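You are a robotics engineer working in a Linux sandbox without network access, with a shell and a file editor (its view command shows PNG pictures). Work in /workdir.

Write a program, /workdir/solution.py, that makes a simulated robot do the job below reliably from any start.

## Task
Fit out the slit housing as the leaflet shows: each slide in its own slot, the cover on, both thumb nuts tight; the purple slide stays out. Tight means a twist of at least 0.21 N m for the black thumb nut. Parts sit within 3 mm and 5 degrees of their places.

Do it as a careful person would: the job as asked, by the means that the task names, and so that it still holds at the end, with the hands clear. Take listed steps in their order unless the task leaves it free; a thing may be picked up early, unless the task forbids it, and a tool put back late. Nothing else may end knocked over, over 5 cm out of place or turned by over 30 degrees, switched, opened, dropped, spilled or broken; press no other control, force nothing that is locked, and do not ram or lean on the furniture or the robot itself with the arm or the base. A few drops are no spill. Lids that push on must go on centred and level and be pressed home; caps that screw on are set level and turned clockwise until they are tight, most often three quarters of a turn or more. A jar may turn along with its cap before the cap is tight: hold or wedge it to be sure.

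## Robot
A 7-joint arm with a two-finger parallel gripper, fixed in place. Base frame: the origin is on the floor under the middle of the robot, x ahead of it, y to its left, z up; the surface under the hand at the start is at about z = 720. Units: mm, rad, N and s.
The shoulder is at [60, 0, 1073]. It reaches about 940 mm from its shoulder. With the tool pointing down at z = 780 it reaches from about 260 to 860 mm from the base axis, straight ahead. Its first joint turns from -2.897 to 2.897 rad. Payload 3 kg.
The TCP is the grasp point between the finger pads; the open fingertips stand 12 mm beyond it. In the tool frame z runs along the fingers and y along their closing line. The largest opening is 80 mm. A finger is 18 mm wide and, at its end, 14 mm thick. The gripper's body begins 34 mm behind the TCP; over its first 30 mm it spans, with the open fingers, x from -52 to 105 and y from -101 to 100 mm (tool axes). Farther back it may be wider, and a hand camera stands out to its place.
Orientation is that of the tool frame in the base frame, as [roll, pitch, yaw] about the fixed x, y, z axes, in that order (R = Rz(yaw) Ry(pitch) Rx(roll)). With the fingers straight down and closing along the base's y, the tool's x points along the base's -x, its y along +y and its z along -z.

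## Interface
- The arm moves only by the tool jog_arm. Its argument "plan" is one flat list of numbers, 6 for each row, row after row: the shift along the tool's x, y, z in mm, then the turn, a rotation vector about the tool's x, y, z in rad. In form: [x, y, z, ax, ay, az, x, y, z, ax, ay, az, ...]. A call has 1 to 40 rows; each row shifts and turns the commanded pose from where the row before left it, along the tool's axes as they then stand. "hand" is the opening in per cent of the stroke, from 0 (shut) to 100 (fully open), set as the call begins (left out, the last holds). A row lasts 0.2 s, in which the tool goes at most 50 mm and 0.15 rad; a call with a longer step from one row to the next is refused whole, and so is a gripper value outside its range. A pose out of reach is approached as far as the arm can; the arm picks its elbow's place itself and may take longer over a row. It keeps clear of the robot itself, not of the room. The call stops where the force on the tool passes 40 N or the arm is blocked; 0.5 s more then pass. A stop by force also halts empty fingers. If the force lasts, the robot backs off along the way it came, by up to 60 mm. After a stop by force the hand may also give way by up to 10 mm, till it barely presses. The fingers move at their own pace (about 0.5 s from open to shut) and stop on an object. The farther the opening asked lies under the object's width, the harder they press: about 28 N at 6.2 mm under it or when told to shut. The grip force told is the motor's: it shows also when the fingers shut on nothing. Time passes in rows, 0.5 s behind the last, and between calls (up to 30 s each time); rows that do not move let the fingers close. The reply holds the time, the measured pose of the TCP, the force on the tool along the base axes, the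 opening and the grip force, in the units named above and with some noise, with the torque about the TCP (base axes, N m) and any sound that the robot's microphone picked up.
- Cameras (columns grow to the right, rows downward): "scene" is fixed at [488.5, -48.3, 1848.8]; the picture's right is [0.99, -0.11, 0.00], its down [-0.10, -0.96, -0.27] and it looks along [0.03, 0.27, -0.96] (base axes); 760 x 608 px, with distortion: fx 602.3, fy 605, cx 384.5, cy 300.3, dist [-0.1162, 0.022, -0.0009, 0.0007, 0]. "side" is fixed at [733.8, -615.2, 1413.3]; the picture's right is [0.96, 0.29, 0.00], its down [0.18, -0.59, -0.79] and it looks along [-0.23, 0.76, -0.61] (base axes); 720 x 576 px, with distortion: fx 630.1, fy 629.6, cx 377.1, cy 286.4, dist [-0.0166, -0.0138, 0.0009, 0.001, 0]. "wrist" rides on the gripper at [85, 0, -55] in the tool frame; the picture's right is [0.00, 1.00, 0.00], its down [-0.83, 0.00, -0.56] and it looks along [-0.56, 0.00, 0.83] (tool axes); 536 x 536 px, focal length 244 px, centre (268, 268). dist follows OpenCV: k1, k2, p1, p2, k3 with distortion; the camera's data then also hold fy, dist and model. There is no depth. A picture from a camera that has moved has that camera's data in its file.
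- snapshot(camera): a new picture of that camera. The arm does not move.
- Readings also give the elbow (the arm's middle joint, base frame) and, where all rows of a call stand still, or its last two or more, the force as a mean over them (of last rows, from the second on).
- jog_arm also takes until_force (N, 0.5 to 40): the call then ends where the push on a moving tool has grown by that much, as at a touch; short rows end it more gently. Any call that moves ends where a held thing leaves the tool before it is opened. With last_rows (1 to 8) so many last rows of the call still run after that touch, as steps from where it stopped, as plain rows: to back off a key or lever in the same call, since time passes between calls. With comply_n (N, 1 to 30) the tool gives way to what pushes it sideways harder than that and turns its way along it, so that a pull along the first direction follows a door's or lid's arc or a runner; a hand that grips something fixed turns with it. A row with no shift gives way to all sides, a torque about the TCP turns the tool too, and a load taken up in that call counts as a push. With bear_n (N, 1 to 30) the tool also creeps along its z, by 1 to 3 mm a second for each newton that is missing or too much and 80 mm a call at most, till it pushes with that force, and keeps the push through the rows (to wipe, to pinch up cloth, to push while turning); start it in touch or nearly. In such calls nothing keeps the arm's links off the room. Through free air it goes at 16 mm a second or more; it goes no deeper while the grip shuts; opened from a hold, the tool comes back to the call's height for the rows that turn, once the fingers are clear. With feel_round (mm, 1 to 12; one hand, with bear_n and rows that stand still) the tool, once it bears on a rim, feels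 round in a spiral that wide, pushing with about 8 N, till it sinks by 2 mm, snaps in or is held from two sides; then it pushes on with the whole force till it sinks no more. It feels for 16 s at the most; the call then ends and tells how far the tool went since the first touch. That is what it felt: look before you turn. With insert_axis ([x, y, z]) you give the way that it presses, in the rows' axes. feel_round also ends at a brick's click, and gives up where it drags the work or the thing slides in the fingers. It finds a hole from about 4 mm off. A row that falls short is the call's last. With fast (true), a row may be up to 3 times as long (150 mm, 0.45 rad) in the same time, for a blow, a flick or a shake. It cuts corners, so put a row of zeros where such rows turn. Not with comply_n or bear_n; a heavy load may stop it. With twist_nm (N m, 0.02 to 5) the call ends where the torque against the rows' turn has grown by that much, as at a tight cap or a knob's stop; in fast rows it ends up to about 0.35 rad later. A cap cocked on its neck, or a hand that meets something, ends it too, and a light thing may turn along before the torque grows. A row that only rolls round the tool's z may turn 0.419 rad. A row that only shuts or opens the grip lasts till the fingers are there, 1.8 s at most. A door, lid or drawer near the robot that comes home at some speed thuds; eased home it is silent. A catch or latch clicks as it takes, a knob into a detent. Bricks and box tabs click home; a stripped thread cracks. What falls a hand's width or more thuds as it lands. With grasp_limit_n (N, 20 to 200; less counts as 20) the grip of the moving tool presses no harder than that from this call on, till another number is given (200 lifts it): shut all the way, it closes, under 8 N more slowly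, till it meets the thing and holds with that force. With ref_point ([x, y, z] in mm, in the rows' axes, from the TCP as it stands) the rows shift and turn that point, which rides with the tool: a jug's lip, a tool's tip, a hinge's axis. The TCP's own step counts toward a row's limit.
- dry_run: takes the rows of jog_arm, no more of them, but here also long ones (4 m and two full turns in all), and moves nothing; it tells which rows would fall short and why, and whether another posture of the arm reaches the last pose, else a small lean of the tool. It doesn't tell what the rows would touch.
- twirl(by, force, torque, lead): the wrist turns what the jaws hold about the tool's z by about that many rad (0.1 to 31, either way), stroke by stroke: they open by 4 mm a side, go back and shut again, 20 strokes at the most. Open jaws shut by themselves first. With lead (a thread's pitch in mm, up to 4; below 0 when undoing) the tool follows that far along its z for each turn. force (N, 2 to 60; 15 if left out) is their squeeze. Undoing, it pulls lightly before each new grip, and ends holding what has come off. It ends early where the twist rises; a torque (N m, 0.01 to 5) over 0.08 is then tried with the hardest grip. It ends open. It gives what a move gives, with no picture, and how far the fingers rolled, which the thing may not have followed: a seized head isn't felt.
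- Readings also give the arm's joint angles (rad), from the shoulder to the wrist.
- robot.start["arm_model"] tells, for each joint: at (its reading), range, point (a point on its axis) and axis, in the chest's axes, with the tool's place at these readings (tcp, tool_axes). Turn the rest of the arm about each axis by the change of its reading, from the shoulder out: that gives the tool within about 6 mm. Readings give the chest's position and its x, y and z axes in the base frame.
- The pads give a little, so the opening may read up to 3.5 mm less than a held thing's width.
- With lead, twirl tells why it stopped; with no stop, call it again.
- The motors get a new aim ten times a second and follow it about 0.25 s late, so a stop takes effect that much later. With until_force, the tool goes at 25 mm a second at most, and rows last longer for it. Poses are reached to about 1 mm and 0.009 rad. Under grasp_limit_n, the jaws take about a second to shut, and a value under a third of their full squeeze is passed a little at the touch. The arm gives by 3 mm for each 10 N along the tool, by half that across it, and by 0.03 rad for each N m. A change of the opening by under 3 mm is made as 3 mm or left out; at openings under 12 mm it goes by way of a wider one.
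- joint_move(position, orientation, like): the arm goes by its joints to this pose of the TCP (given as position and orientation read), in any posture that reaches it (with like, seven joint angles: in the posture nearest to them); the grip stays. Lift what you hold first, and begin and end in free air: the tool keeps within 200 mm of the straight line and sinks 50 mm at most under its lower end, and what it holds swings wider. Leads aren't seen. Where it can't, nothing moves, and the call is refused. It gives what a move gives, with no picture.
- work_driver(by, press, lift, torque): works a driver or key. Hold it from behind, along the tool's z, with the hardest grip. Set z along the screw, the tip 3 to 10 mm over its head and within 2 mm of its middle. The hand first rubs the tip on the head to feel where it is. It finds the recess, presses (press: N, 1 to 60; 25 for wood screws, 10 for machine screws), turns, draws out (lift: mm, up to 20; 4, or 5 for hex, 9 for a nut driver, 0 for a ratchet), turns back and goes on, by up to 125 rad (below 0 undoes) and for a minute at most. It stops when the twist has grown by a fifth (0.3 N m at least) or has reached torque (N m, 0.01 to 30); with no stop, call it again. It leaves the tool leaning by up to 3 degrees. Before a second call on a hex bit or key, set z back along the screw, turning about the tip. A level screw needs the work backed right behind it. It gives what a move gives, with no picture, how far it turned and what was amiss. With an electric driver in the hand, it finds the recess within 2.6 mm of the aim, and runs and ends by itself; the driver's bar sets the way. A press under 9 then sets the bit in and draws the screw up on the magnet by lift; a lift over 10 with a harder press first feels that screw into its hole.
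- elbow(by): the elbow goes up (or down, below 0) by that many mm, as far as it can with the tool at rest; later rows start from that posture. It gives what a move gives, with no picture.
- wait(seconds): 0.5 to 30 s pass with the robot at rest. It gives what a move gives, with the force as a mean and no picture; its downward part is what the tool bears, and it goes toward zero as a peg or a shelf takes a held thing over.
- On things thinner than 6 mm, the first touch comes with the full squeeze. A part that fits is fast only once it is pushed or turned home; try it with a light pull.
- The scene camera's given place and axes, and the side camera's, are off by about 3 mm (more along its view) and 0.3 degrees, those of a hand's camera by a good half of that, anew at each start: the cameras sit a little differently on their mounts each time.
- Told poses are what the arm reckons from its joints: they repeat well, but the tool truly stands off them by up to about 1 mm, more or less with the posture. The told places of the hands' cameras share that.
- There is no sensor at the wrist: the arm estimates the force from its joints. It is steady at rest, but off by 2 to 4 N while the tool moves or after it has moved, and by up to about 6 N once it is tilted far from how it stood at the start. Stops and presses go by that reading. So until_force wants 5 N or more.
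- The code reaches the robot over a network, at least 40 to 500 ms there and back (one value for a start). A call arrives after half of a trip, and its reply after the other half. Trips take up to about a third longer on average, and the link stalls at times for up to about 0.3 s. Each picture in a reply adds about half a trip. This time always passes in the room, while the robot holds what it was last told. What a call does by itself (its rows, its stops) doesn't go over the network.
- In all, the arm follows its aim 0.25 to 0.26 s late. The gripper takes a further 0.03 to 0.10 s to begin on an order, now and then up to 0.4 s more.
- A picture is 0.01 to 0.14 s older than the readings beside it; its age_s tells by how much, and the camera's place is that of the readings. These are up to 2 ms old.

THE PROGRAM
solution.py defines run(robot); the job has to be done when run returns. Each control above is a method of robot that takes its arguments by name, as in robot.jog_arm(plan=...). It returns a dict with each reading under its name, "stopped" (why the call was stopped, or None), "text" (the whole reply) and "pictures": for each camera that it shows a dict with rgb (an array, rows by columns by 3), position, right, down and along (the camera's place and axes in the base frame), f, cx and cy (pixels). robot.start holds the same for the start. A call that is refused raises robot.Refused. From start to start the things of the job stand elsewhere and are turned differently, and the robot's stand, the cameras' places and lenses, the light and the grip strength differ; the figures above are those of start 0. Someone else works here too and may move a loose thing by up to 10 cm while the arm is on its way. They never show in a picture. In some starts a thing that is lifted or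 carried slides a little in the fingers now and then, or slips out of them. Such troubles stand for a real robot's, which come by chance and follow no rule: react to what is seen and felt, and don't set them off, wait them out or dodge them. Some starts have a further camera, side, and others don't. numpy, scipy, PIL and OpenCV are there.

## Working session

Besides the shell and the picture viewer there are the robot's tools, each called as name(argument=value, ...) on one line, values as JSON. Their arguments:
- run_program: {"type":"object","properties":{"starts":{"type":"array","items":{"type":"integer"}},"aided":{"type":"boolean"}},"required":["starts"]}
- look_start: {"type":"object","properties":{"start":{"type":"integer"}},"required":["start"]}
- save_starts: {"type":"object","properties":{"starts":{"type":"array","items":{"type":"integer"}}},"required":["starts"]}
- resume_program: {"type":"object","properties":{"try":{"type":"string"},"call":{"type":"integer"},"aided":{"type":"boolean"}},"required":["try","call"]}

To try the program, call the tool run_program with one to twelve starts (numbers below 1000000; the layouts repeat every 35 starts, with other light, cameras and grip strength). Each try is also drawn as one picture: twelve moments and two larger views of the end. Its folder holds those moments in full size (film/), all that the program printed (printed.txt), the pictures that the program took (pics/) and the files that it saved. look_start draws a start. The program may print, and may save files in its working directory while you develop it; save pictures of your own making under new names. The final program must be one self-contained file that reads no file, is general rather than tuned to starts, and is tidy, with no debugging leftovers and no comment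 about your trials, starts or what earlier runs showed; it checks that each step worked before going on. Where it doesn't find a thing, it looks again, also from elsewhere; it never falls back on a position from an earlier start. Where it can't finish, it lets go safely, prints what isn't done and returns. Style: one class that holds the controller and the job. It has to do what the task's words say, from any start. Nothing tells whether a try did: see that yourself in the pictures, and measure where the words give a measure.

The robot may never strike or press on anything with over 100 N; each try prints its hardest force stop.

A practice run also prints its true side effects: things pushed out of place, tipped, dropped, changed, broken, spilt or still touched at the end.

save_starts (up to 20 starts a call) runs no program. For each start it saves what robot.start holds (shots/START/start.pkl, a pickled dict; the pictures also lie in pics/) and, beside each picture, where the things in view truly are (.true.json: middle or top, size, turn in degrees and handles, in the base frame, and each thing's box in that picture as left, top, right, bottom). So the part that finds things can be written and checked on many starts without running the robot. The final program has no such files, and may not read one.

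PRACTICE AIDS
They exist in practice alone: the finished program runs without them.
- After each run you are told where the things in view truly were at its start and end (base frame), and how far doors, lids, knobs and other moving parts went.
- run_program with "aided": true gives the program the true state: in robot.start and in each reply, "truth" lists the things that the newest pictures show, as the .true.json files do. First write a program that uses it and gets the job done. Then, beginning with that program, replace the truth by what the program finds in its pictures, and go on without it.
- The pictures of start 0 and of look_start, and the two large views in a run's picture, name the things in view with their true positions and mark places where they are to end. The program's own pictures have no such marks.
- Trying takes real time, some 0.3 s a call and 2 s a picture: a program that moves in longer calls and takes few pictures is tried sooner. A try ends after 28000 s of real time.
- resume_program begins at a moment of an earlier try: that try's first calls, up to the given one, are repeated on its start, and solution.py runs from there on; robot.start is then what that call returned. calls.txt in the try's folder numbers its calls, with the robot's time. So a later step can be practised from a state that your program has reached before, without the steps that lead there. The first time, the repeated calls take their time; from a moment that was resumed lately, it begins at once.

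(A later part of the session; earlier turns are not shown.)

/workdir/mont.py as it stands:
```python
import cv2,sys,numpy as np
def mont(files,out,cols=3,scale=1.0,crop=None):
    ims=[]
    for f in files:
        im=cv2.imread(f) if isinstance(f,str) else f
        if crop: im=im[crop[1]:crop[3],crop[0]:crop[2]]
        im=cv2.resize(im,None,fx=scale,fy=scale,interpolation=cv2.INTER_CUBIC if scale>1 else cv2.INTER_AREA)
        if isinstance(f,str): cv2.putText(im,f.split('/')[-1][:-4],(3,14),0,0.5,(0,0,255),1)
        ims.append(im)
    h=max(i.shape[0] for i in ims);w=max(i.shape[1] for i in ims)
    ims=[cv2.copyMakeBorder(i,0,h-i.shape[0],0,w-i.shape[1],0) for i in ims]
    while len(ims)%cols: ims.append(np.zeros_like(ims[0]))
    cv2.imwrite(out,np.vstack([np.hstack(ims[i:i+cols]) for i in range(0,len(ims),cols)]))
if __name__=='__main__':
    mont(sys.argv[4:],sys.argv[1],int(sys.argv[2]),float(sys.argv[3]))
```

View /workdir/v/a.png

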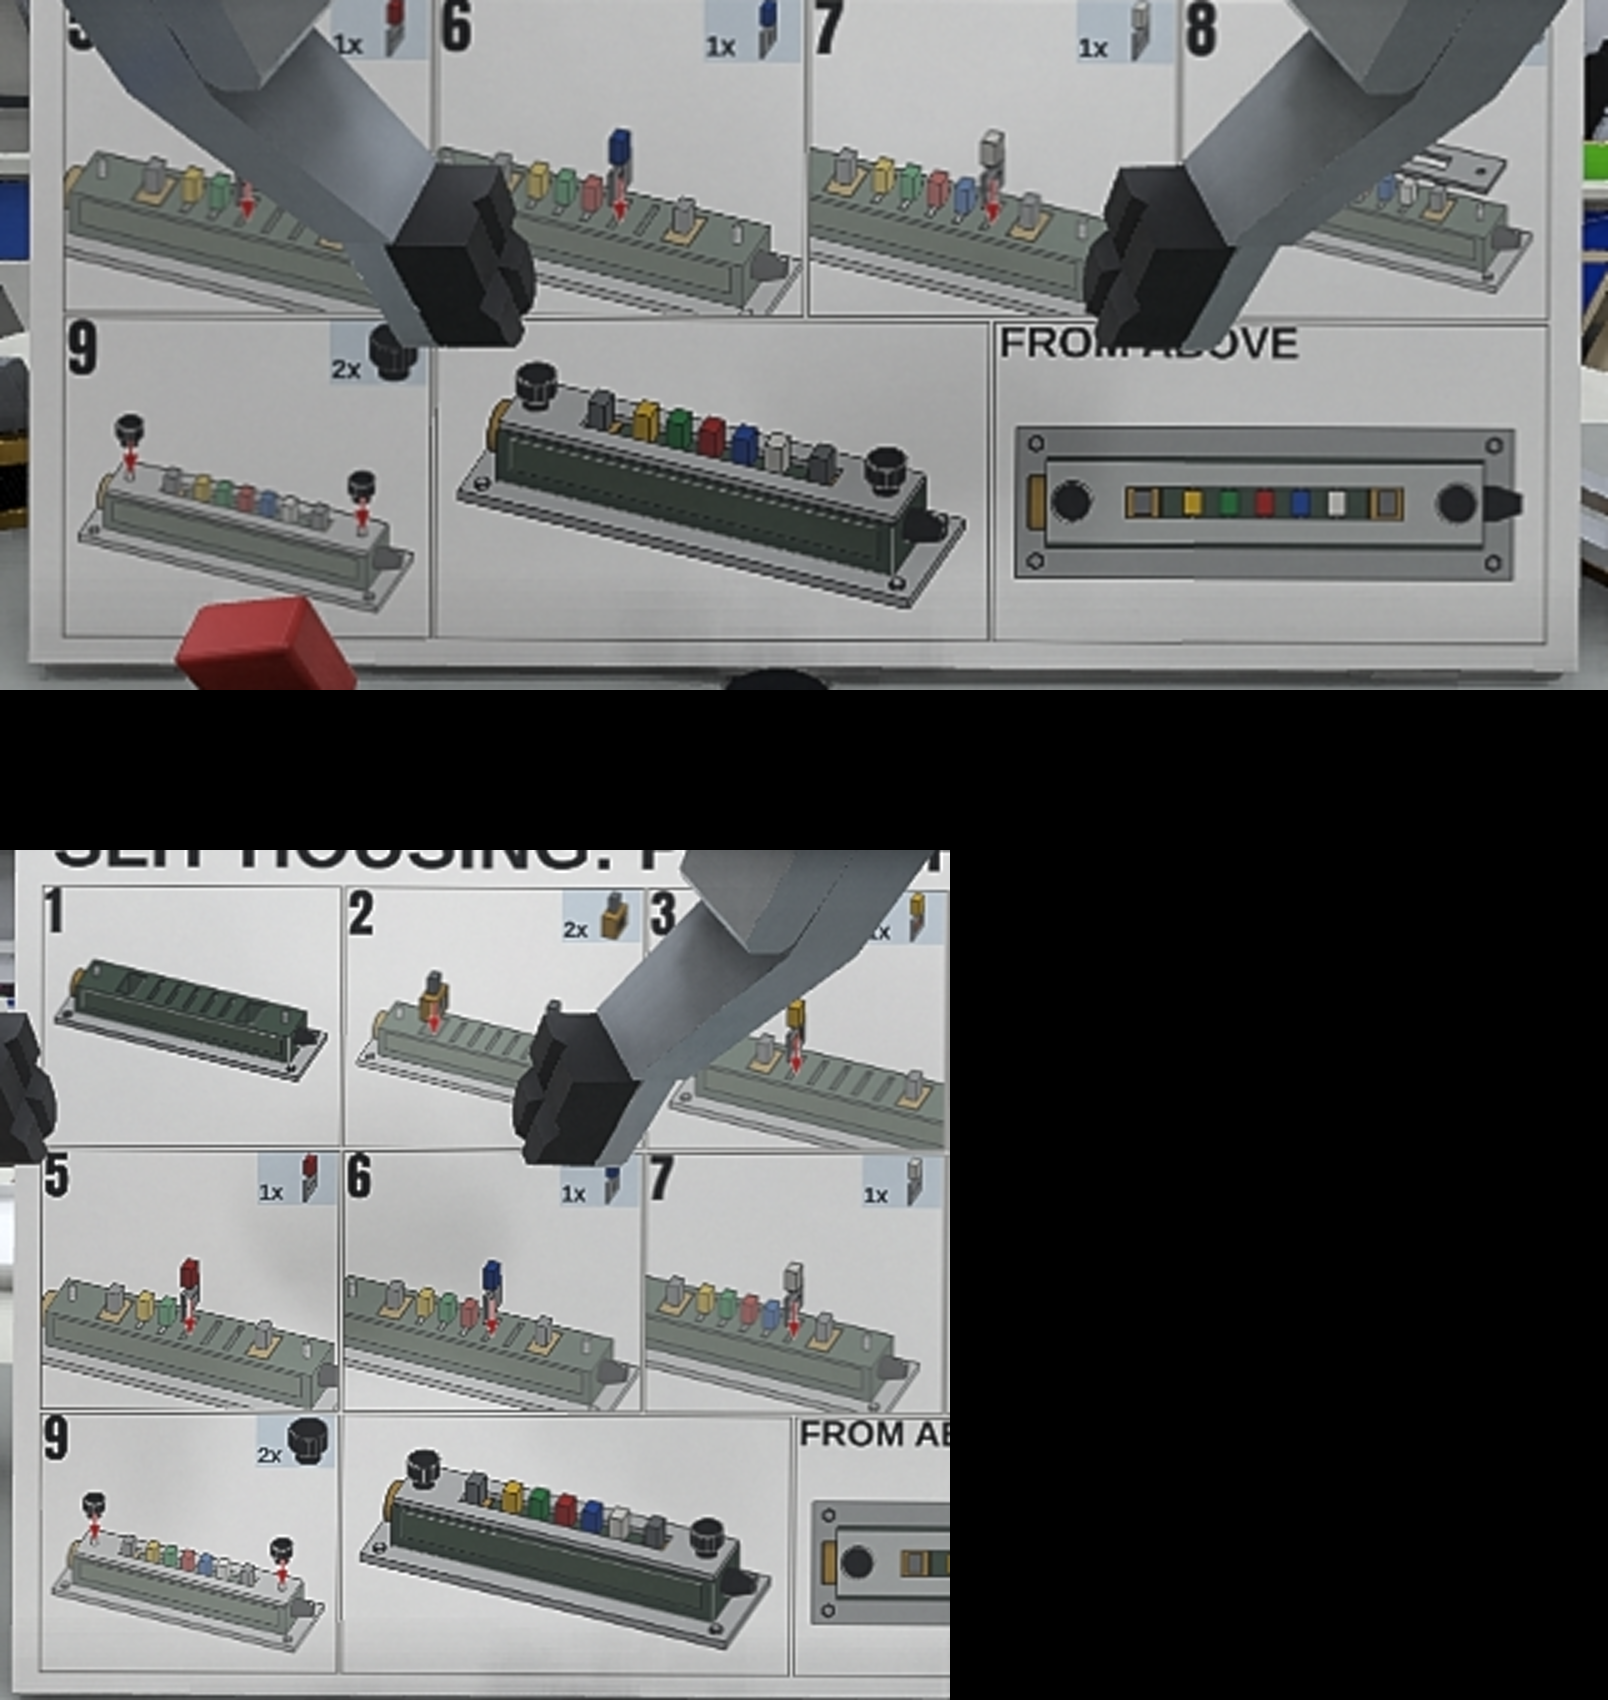

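View /workdir/v/b.png

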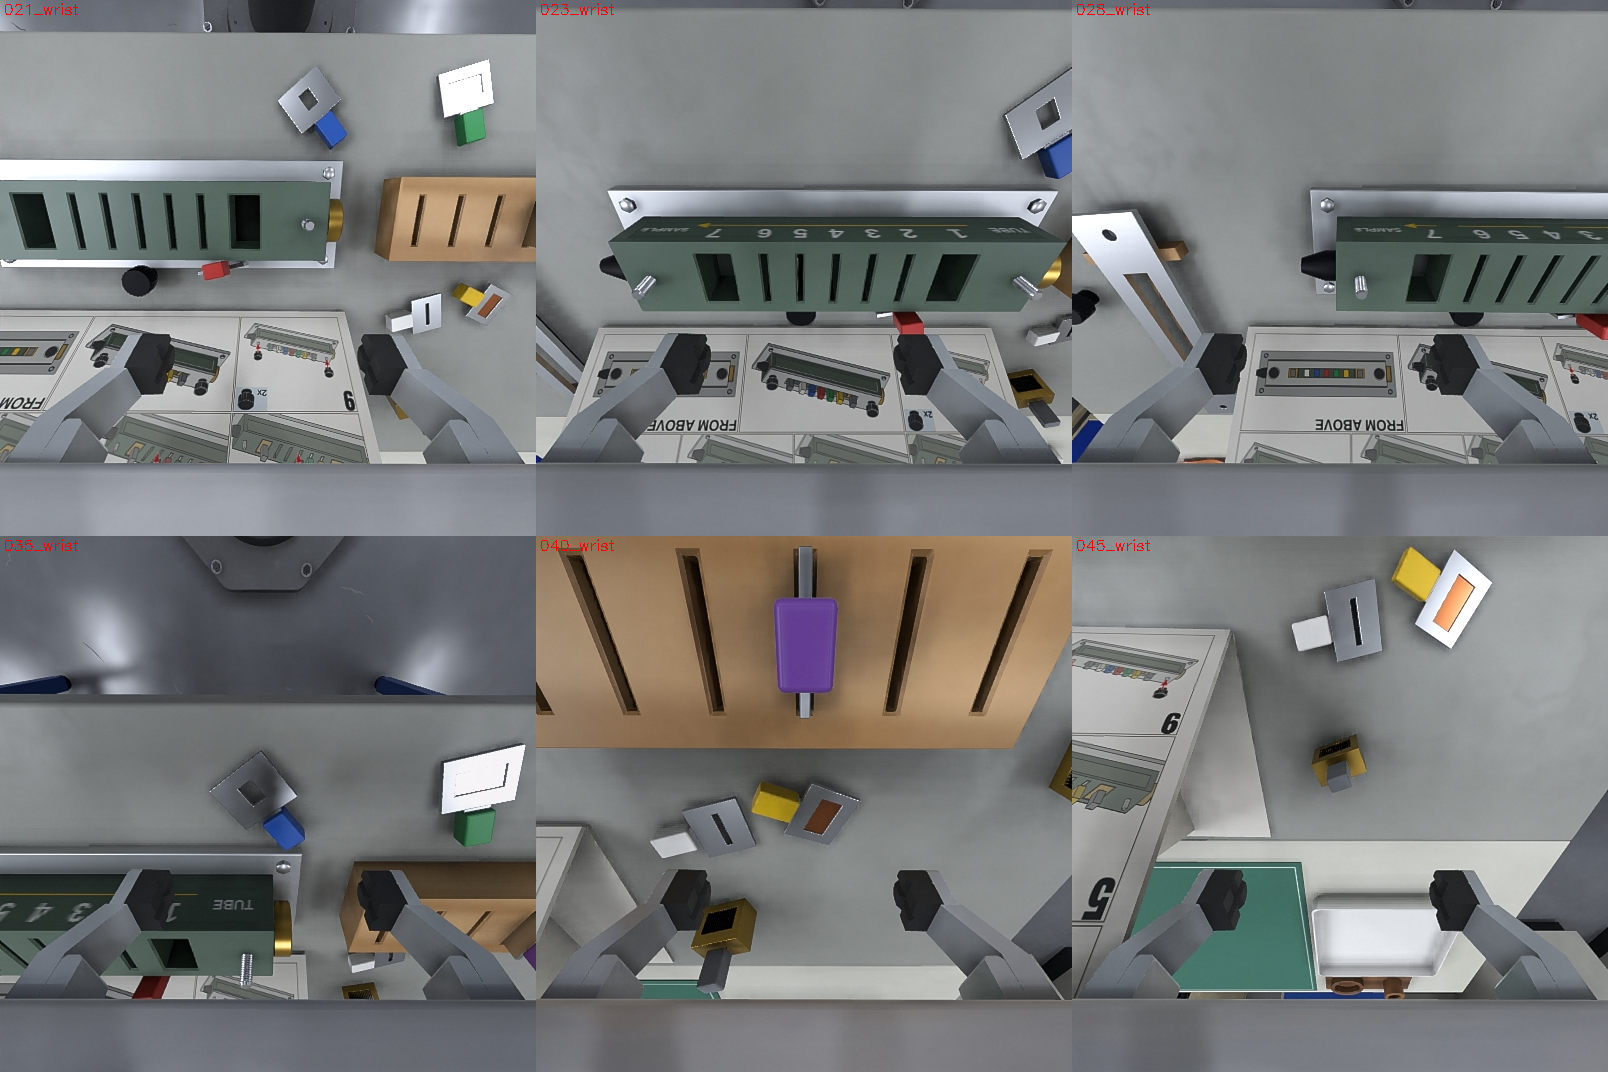

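```bash
cd /workdir; cat > cam.py <<'E'
import numpy as np, cv2, json
class Cam:
    def __init__(s,d,rgb=None):
        s.p=np.array(d['position'],float); R=np.array([d['right'],d['down'],d['along']],float)
        u,_,vt=np.linalg.svd(R); s.R=u@vt
        s.f=d['f']; s.fy=d.get('fy',s.f); s.cx=d['cx']; s.cy=d['cy']; s.dist=np.array(d['dist'],float) if 'dist' in d else None
        s.rgb=rgb if rgb is not None else d.get('rgb')
    def proj(s,P):
        q=(np.asarray(P,float)-s.p)@s.R.T; x=q[...,0]/q[...,2]; y=q[...,1]/q[...,2]
        if s.dist is not None:
            k1,k2,p1,p2,k3=s.dist; r=x*x+y*y; g=1+r*(k1+r*(k2+r*k3))
            x,y=x*g+2*p1*x*y+p2*(r+2*x*x),y*g+p1*(r+2*y*y)+2*p2*x*y
        o=np.stack([s.f*x+s.cx-.5,s.fy*y+s.cy-.5],-1); o[q[...,2]<=0]=-1e4
        return o
    def ray(s,uv):
        uv=np.asarray(uv,float); xy=np.stack([(uv[...,0]+.5-s.cx)/s.f,(uv[...,1]+.5-s.cy)/s.fy],-1)
        if s.dist is not None: xy=cv2.undistortPoints(xy.reshape(-1,1,2),np.eye(3),s.dist).reshape(xy.shape)
        return np.concatenate([xy,np.ones_like(xy[...,:1])],-1)@s.R
    def hit(s,uv,z):
        d=s.ray(uv); return s.p+d*((z-s.p[2])/d[...,2])[...,None]
    def ortho(s,o,ex,ey,xr,yr,res):
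        xs=np.arange(xr[0],xr[1],res); ys=np.arange(yr[1],yr[0],-res)
        P=np.asarray(o,float)+xs[None,:,None]*np.asarray(ex)+ys[:,None,None]*np.asarray(ey)
        m=s.proj(P).astype(np.float32)
        return cv2.remap(s.rgb,m[...,0],m[...,1],cv2.INTER_CUBIC)
def load(f):
    return Cam(json.load(open(f+'.json')),cv2.imread(f+'.png')[...,::-1].copy())
def tri(obs):
    A=np.zeros((3,3));b=np.zeros(3)
    for c,uv in obs:
        d=c.ray(uv);d/=np.linalg.norm(d);M=np.eye(3)-np.outer(d,d);A+=M;b+=M@c.p
    X=np.linalg.solve(A,b); return X,[np.round(c.proj(X[None])[0]-uv,1) for c,uv in obs]
E
python3 -c "
from cam import *
L=lambda n:load(f'runs/004_start1/pics/{n:03d}_wrist')
c21,c23,c28,c2,c7=L(21),L(23),L(28),L(2),L(7)
np.set_printoptions(precision=1,suppress=True)
print('top corner tube near',tri([(c21,(330,182)),(c23,(1066-536,242)),(c7,(1539-1072,55))]))
print('top corner tube far',tri([(c21,(326,260)),(c23,(1008-536,310)),(c7,(1452-1072,209))]))
print('top corner sample near',tri([(c28,(1337-1072,242)),(c23,(609-536,242)),(c2,(149,139))]))
print('top corner sample far',tri([(c28,(1337-1072,310)),(c23,(654-536,310)),(c2,(166,193))]))
print('plate corner',tri([(c28,(1310-1072,190)),(c23,(608-536,190)),(c2,(134,99))]))
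print('plate corner',tri([(c21,(343,161)),(c23,(1058-536,191)),(c2,(464,102))]))
c9,c4,c14=L(9),L(4),L(14)
print('leaflet bl',tri([(c9,(518,659-536)),(c2,(410,217)),(c21,(345,312)),(c4,(910-536,122))]))
print('leaflet br',tri([(c9,(17,657-536)),(c2,(125,215)),(c14,(1233-1072,657-536))]))
print('leaflet cross',tri([(c9,(267,876-536)),(c4,(659-536,340)),(c2,(268,346))]))
print('leaflet cross',tri([(c9,(267,771-536)),(c4,(659-536,234)),(c2,(268,281))]))
"

```

```text
top corner tube near (array([320.1, 339. , 768.7]), [array([0. , 0.4]), array([0.8, 0.1]), array([-0.8, -1.4])])
top corner tube far (array([363.8, 384.8, 762.9]), [array([-1.7,  3.3]), array([ 5.9, -0.9]), array([-3.3, -3.3])])
top corner sample near (array([524.1, 135.6, 768.1]), [array([ 0.5, -0.4]), array([1. , 0.3]), array([-0.8,  0.1])])
top corner sample far (array([571.2, 180.6, 761.4]), [array([-1.3, -0.8]), array([-4.5, -0. ]), array([3.7, 0.8])])
plate corner (array([524.8, 107.1, 724.7]), [array([ 0.3, -0.2]), array([0.6, 0.3]), array([-0.5, -0.1])])
plate corner (array([292.7, 339.6, 726.9]), [array([-0.3,  0.5]), array([0.5, 0.7]), array([ 0.2, -1. ])])
leaflet bl (array([385.6, 454.2, 725.4]), [array([-0.4, -0.6]), array([ 1. , -0.3]), array([-0.9,  0.5]), array([0. , 0.7])])
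leaflet br (array([682.1, 157.8, 724.4]), [array([ 0.1, -0.2]), array([0. , 0.2]), array([-0.1, -0.2])])
leaflet cross (array([597.6, 371. , 883.7]), [array([0.2, 0.4]), array([0.2, 0.5]), array([-0.2, -0.6])])
leaflet cross (array([566.3, 339.4, 807.8]), [array([ 0.2, -0.1]), array([-0.,  1.]), array([-0.1, -0.5])])
```

```bash
cd /workdir; python3 -c "
from cam import *
from mont import mont
L=lambda n:load(f'runs/004_start1/pics/{n:03d}_wrist')
a=np.radians(-45); ex=np.array([np.cos(a),np.sin(a),0]); ey=np.array([-ex[1],ex[0],0])
o=np.array([422.1,237.3,0])+27*ey
ims=[]
for n,z in ((21,768),(23,768),(28,768),(25,768),(25,725)):
    im=L(n).ortho(o+[0,0,z],ex,ey,(-180,180),(-55,55),0.25)[...,::-1].copy()
    for x in range(-180,180,10):
        cv2.line(im,((x+180)*4,0),((x+180)*4,8 if x%50 else 20),(0,0,255),1); cv2.circle(im,((x+180)*4,220),1,(0,255,255))
        if x%50==0: cv2.putText(im,str(x),((x+180)*4,30),0,.5,(0,0,255))
    for y in range(-50,55,10): cv2.line(im,(710,(55-y)*4),(730,(55-y)*4),(0,0,255),1)
    ims.append(im[:,:])
mont(ims[:2]+ims[3:],'v/a.png',1)
"

```

```text
(no output)
```

View /workdir/v/a.png

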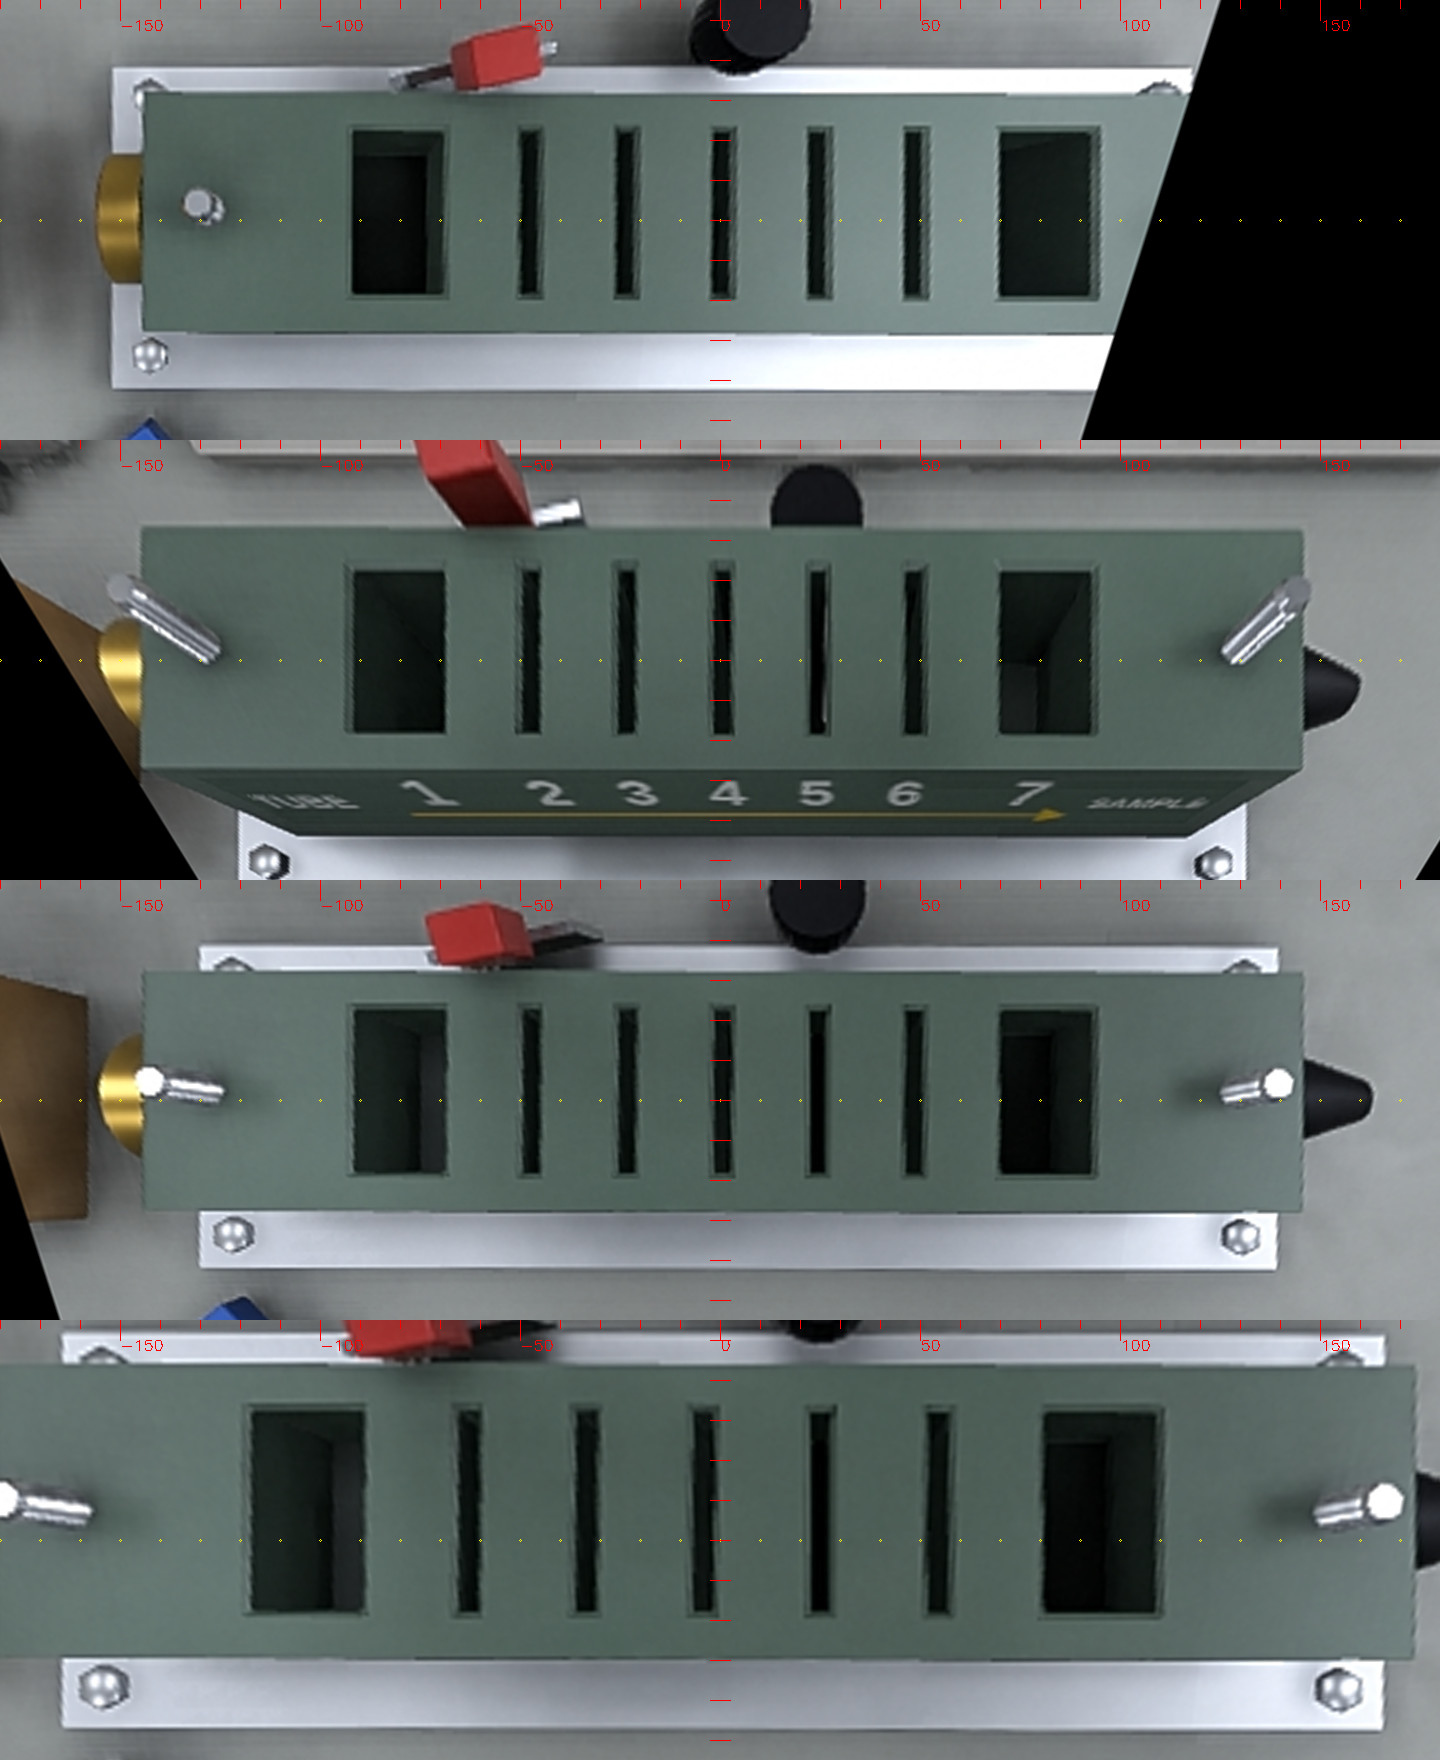

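```bash
cd /workdir; cat > coarse.py <<'E'
from cam import *
import pickle
def greenness(rgb):
    f=cv2.GaussianBlur(rgb.astype(np.float32),(0,0),0.8)+8
    return np.log(f[...,1])-0.5*(np.log(f[...,0])+np.log(f[...,2]))
def find_housing(c):
    res=3.
    im=c.ortho([0,0,768],[1,0,0],[0,1,0],(-400,1100),(-950,950),res)
    g=greenness(im); g=np.clip((g-np.median(g[im.sum(-1)>0]))/0.1,0,1)
    best=(0,)
    for a in np.radians(np.arange(0,180,2)):
        xs=np.arange(-60,61)*res; X,Y=np.meshgrid(xs,-xs); u=X*np.cos(a)+Y*np.sin(a); v=-X*np.sin(a)+Y*np.cos(a)
        inner=(abs(u)<145)&(abs(v)<30); ring=(abs(u)<175)&(abs(v)<65)&~((abs(u)<150)&(abs(v)<35))
        k=inner/inner.sum()-ring/ring.sum()
        s=cv2.filter2D(g,-1,k.astype(np.float32)); i=np.unravel_index(s.argmax(),s.shape)
        if s[i]>best[0]: best=(s[i],-400+i[1]*res,950-i[0]*res,a)
    sc,x,y,a=best
    if -np.sin(a)*x+np.cos(a)*y<0: a-=np.pi
    return sc,x,y,a
if __name__=='__main__':
    H={}
    for s in range(35):
        d=pickle.load(open(f'shots/{s}/start.pkl','rb'))
        r=find_housing(Cam(d['pictures']['scene'])); H[s]=r
        sc,x,y,a=r; ex=np.array([np.cos(a),np.sin(a)]); ey=np.array([-ex[1],ex[0]]); q=np.array([60-x,-y])
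        print(s,round(sc,2),x,y,round(np.degrees(a)),'shoulder in H',np.round([q@ex,q@ey]),end=' | ' if s%2==0 else '\n')
    pickle.dump(H,open('H.pkl','wb'))
E
python3 coarse.py; python3 -c "
from cam import *
from mont import mont
import pickle
H=pickle.load(open('H.pkl','rb'));ims=[]
for s in range(35):
    d=pickle.load(open(f'shots/{s}/start.pkl','rb')); _,x,y,a=H[s]
    ex=np.array([np.cos(a),np.sin(a),0]); ey=np.array([-ex[1],ex[0],0])
    im=Cam(d['pictures']['scene']).ortho([x,y,730],ex,ey,(-560,520),(-200,260),1.6)[...,::-1].copy()
    cv2.putText(im,str(s),(5,25),0,.8,(0,0,255),2); ims.append(im)
mont(ims[:18],'v/a.png',3);mont(ims[18:],'v/b.png',3)
"

```

```text
0 0.78 515.0 191.0 -46 shoulder in H [-179. -460.] | 1 0.8 437.0 263.0 -44 shoulder in H [ -88. -451.]
2 0.6 443.0 326.0 -46 shoulder in H [ -32. -502.] | 3 0.79 404.0 296.0 -44 shoulder in H [ -42. -452.]
4 0.71 356.0 479.0 -46 shoulder in H [ 139. -546.] | 5 0.79 638.0 -127.0 -90 shoulder in H [-127. -578.]
6 0.81 584.0 257.0 -46 shoulder in H [-179. -555.] | 7 0.81 545.0 290.0 -46 shoulder in H [-128. -550.]
8 0.82 233.0 602.0 0 shoulder in H [-173. -602.] | 9 0.8 434.0 260.0 -44 shoulder in H [ -88. -447.]
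10 0.8 536.0 293.0 -44 shoulder in H [-139. -541.] | 11 0.73 380.0 539.0 -2 shoulder in H [-301. -550.]
12 0.63 491.0 -193.0 -90 shoulder in H [-193. -431.] | 13 0.81 515.0 254.0 -44 shoulder in H [-151. -499.]
14 0.78 518.0 329.0 -46 shoulder in H [ -81. -558.] | 15 0.8 371.0 -544.0 -136 shoulder in H [-154. -607.]
16 0.81 587.0 257.0 -44 shoulder in H [-201. -551.] | 17 0.81 479.0 293.0 -46 shoulder in H [ -80. -505.]
18 0.55 449.0 323.0 -46 shoulder in H [ -38. -504.] | 19 0.79 467.0 356.0 -46 shoulder in H [ -27. -540.]
20 0.79 587.0 335.0 -46 shoulder in H [-125. -612.] | 21 0.83 503.0 323.0 -46 shoulder in H [ -75. -543.]
22 0.8 551.0 -73.0 -90 shoulder in H [ -73. -491.] | 23 0.73 476.0 290.0 -46 shoulder in H [ -80. -501.]
24 0.8 620.0 296.0 -44 shoulder in H [-197. -602.] | 25 0.82 509.0 260.0 -44 shoulder in H [-142. -499.]
26 0.8 548.0 296.0 -44 shoulder in H [-145. -552.] | 27 0.73 545.0 365.0 -44 shoulder in H [ -95. -599.]
28 0.8 473.0 368.0 -46 shoulder in H [ -22. -553.] | 29 0.78 437.0 335.0 -46 shoulder in H [ -21. -504.]
30 0.78 365.0 -541.0 -136 shoulder in H [-156. -601.] | 31 0.8 398.0 284.0 -46 shoulder in H [ -31. -440.]
32 0.77 437.0 263.0 -44 shoulder in H [ -88. -451.] | 33 0.87 536.0 368.0 -46 shoulder in H [ -66. -598.]
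34 0.78 509.0 251.0 -46 shoulder in H [-131. -497.] | 
```

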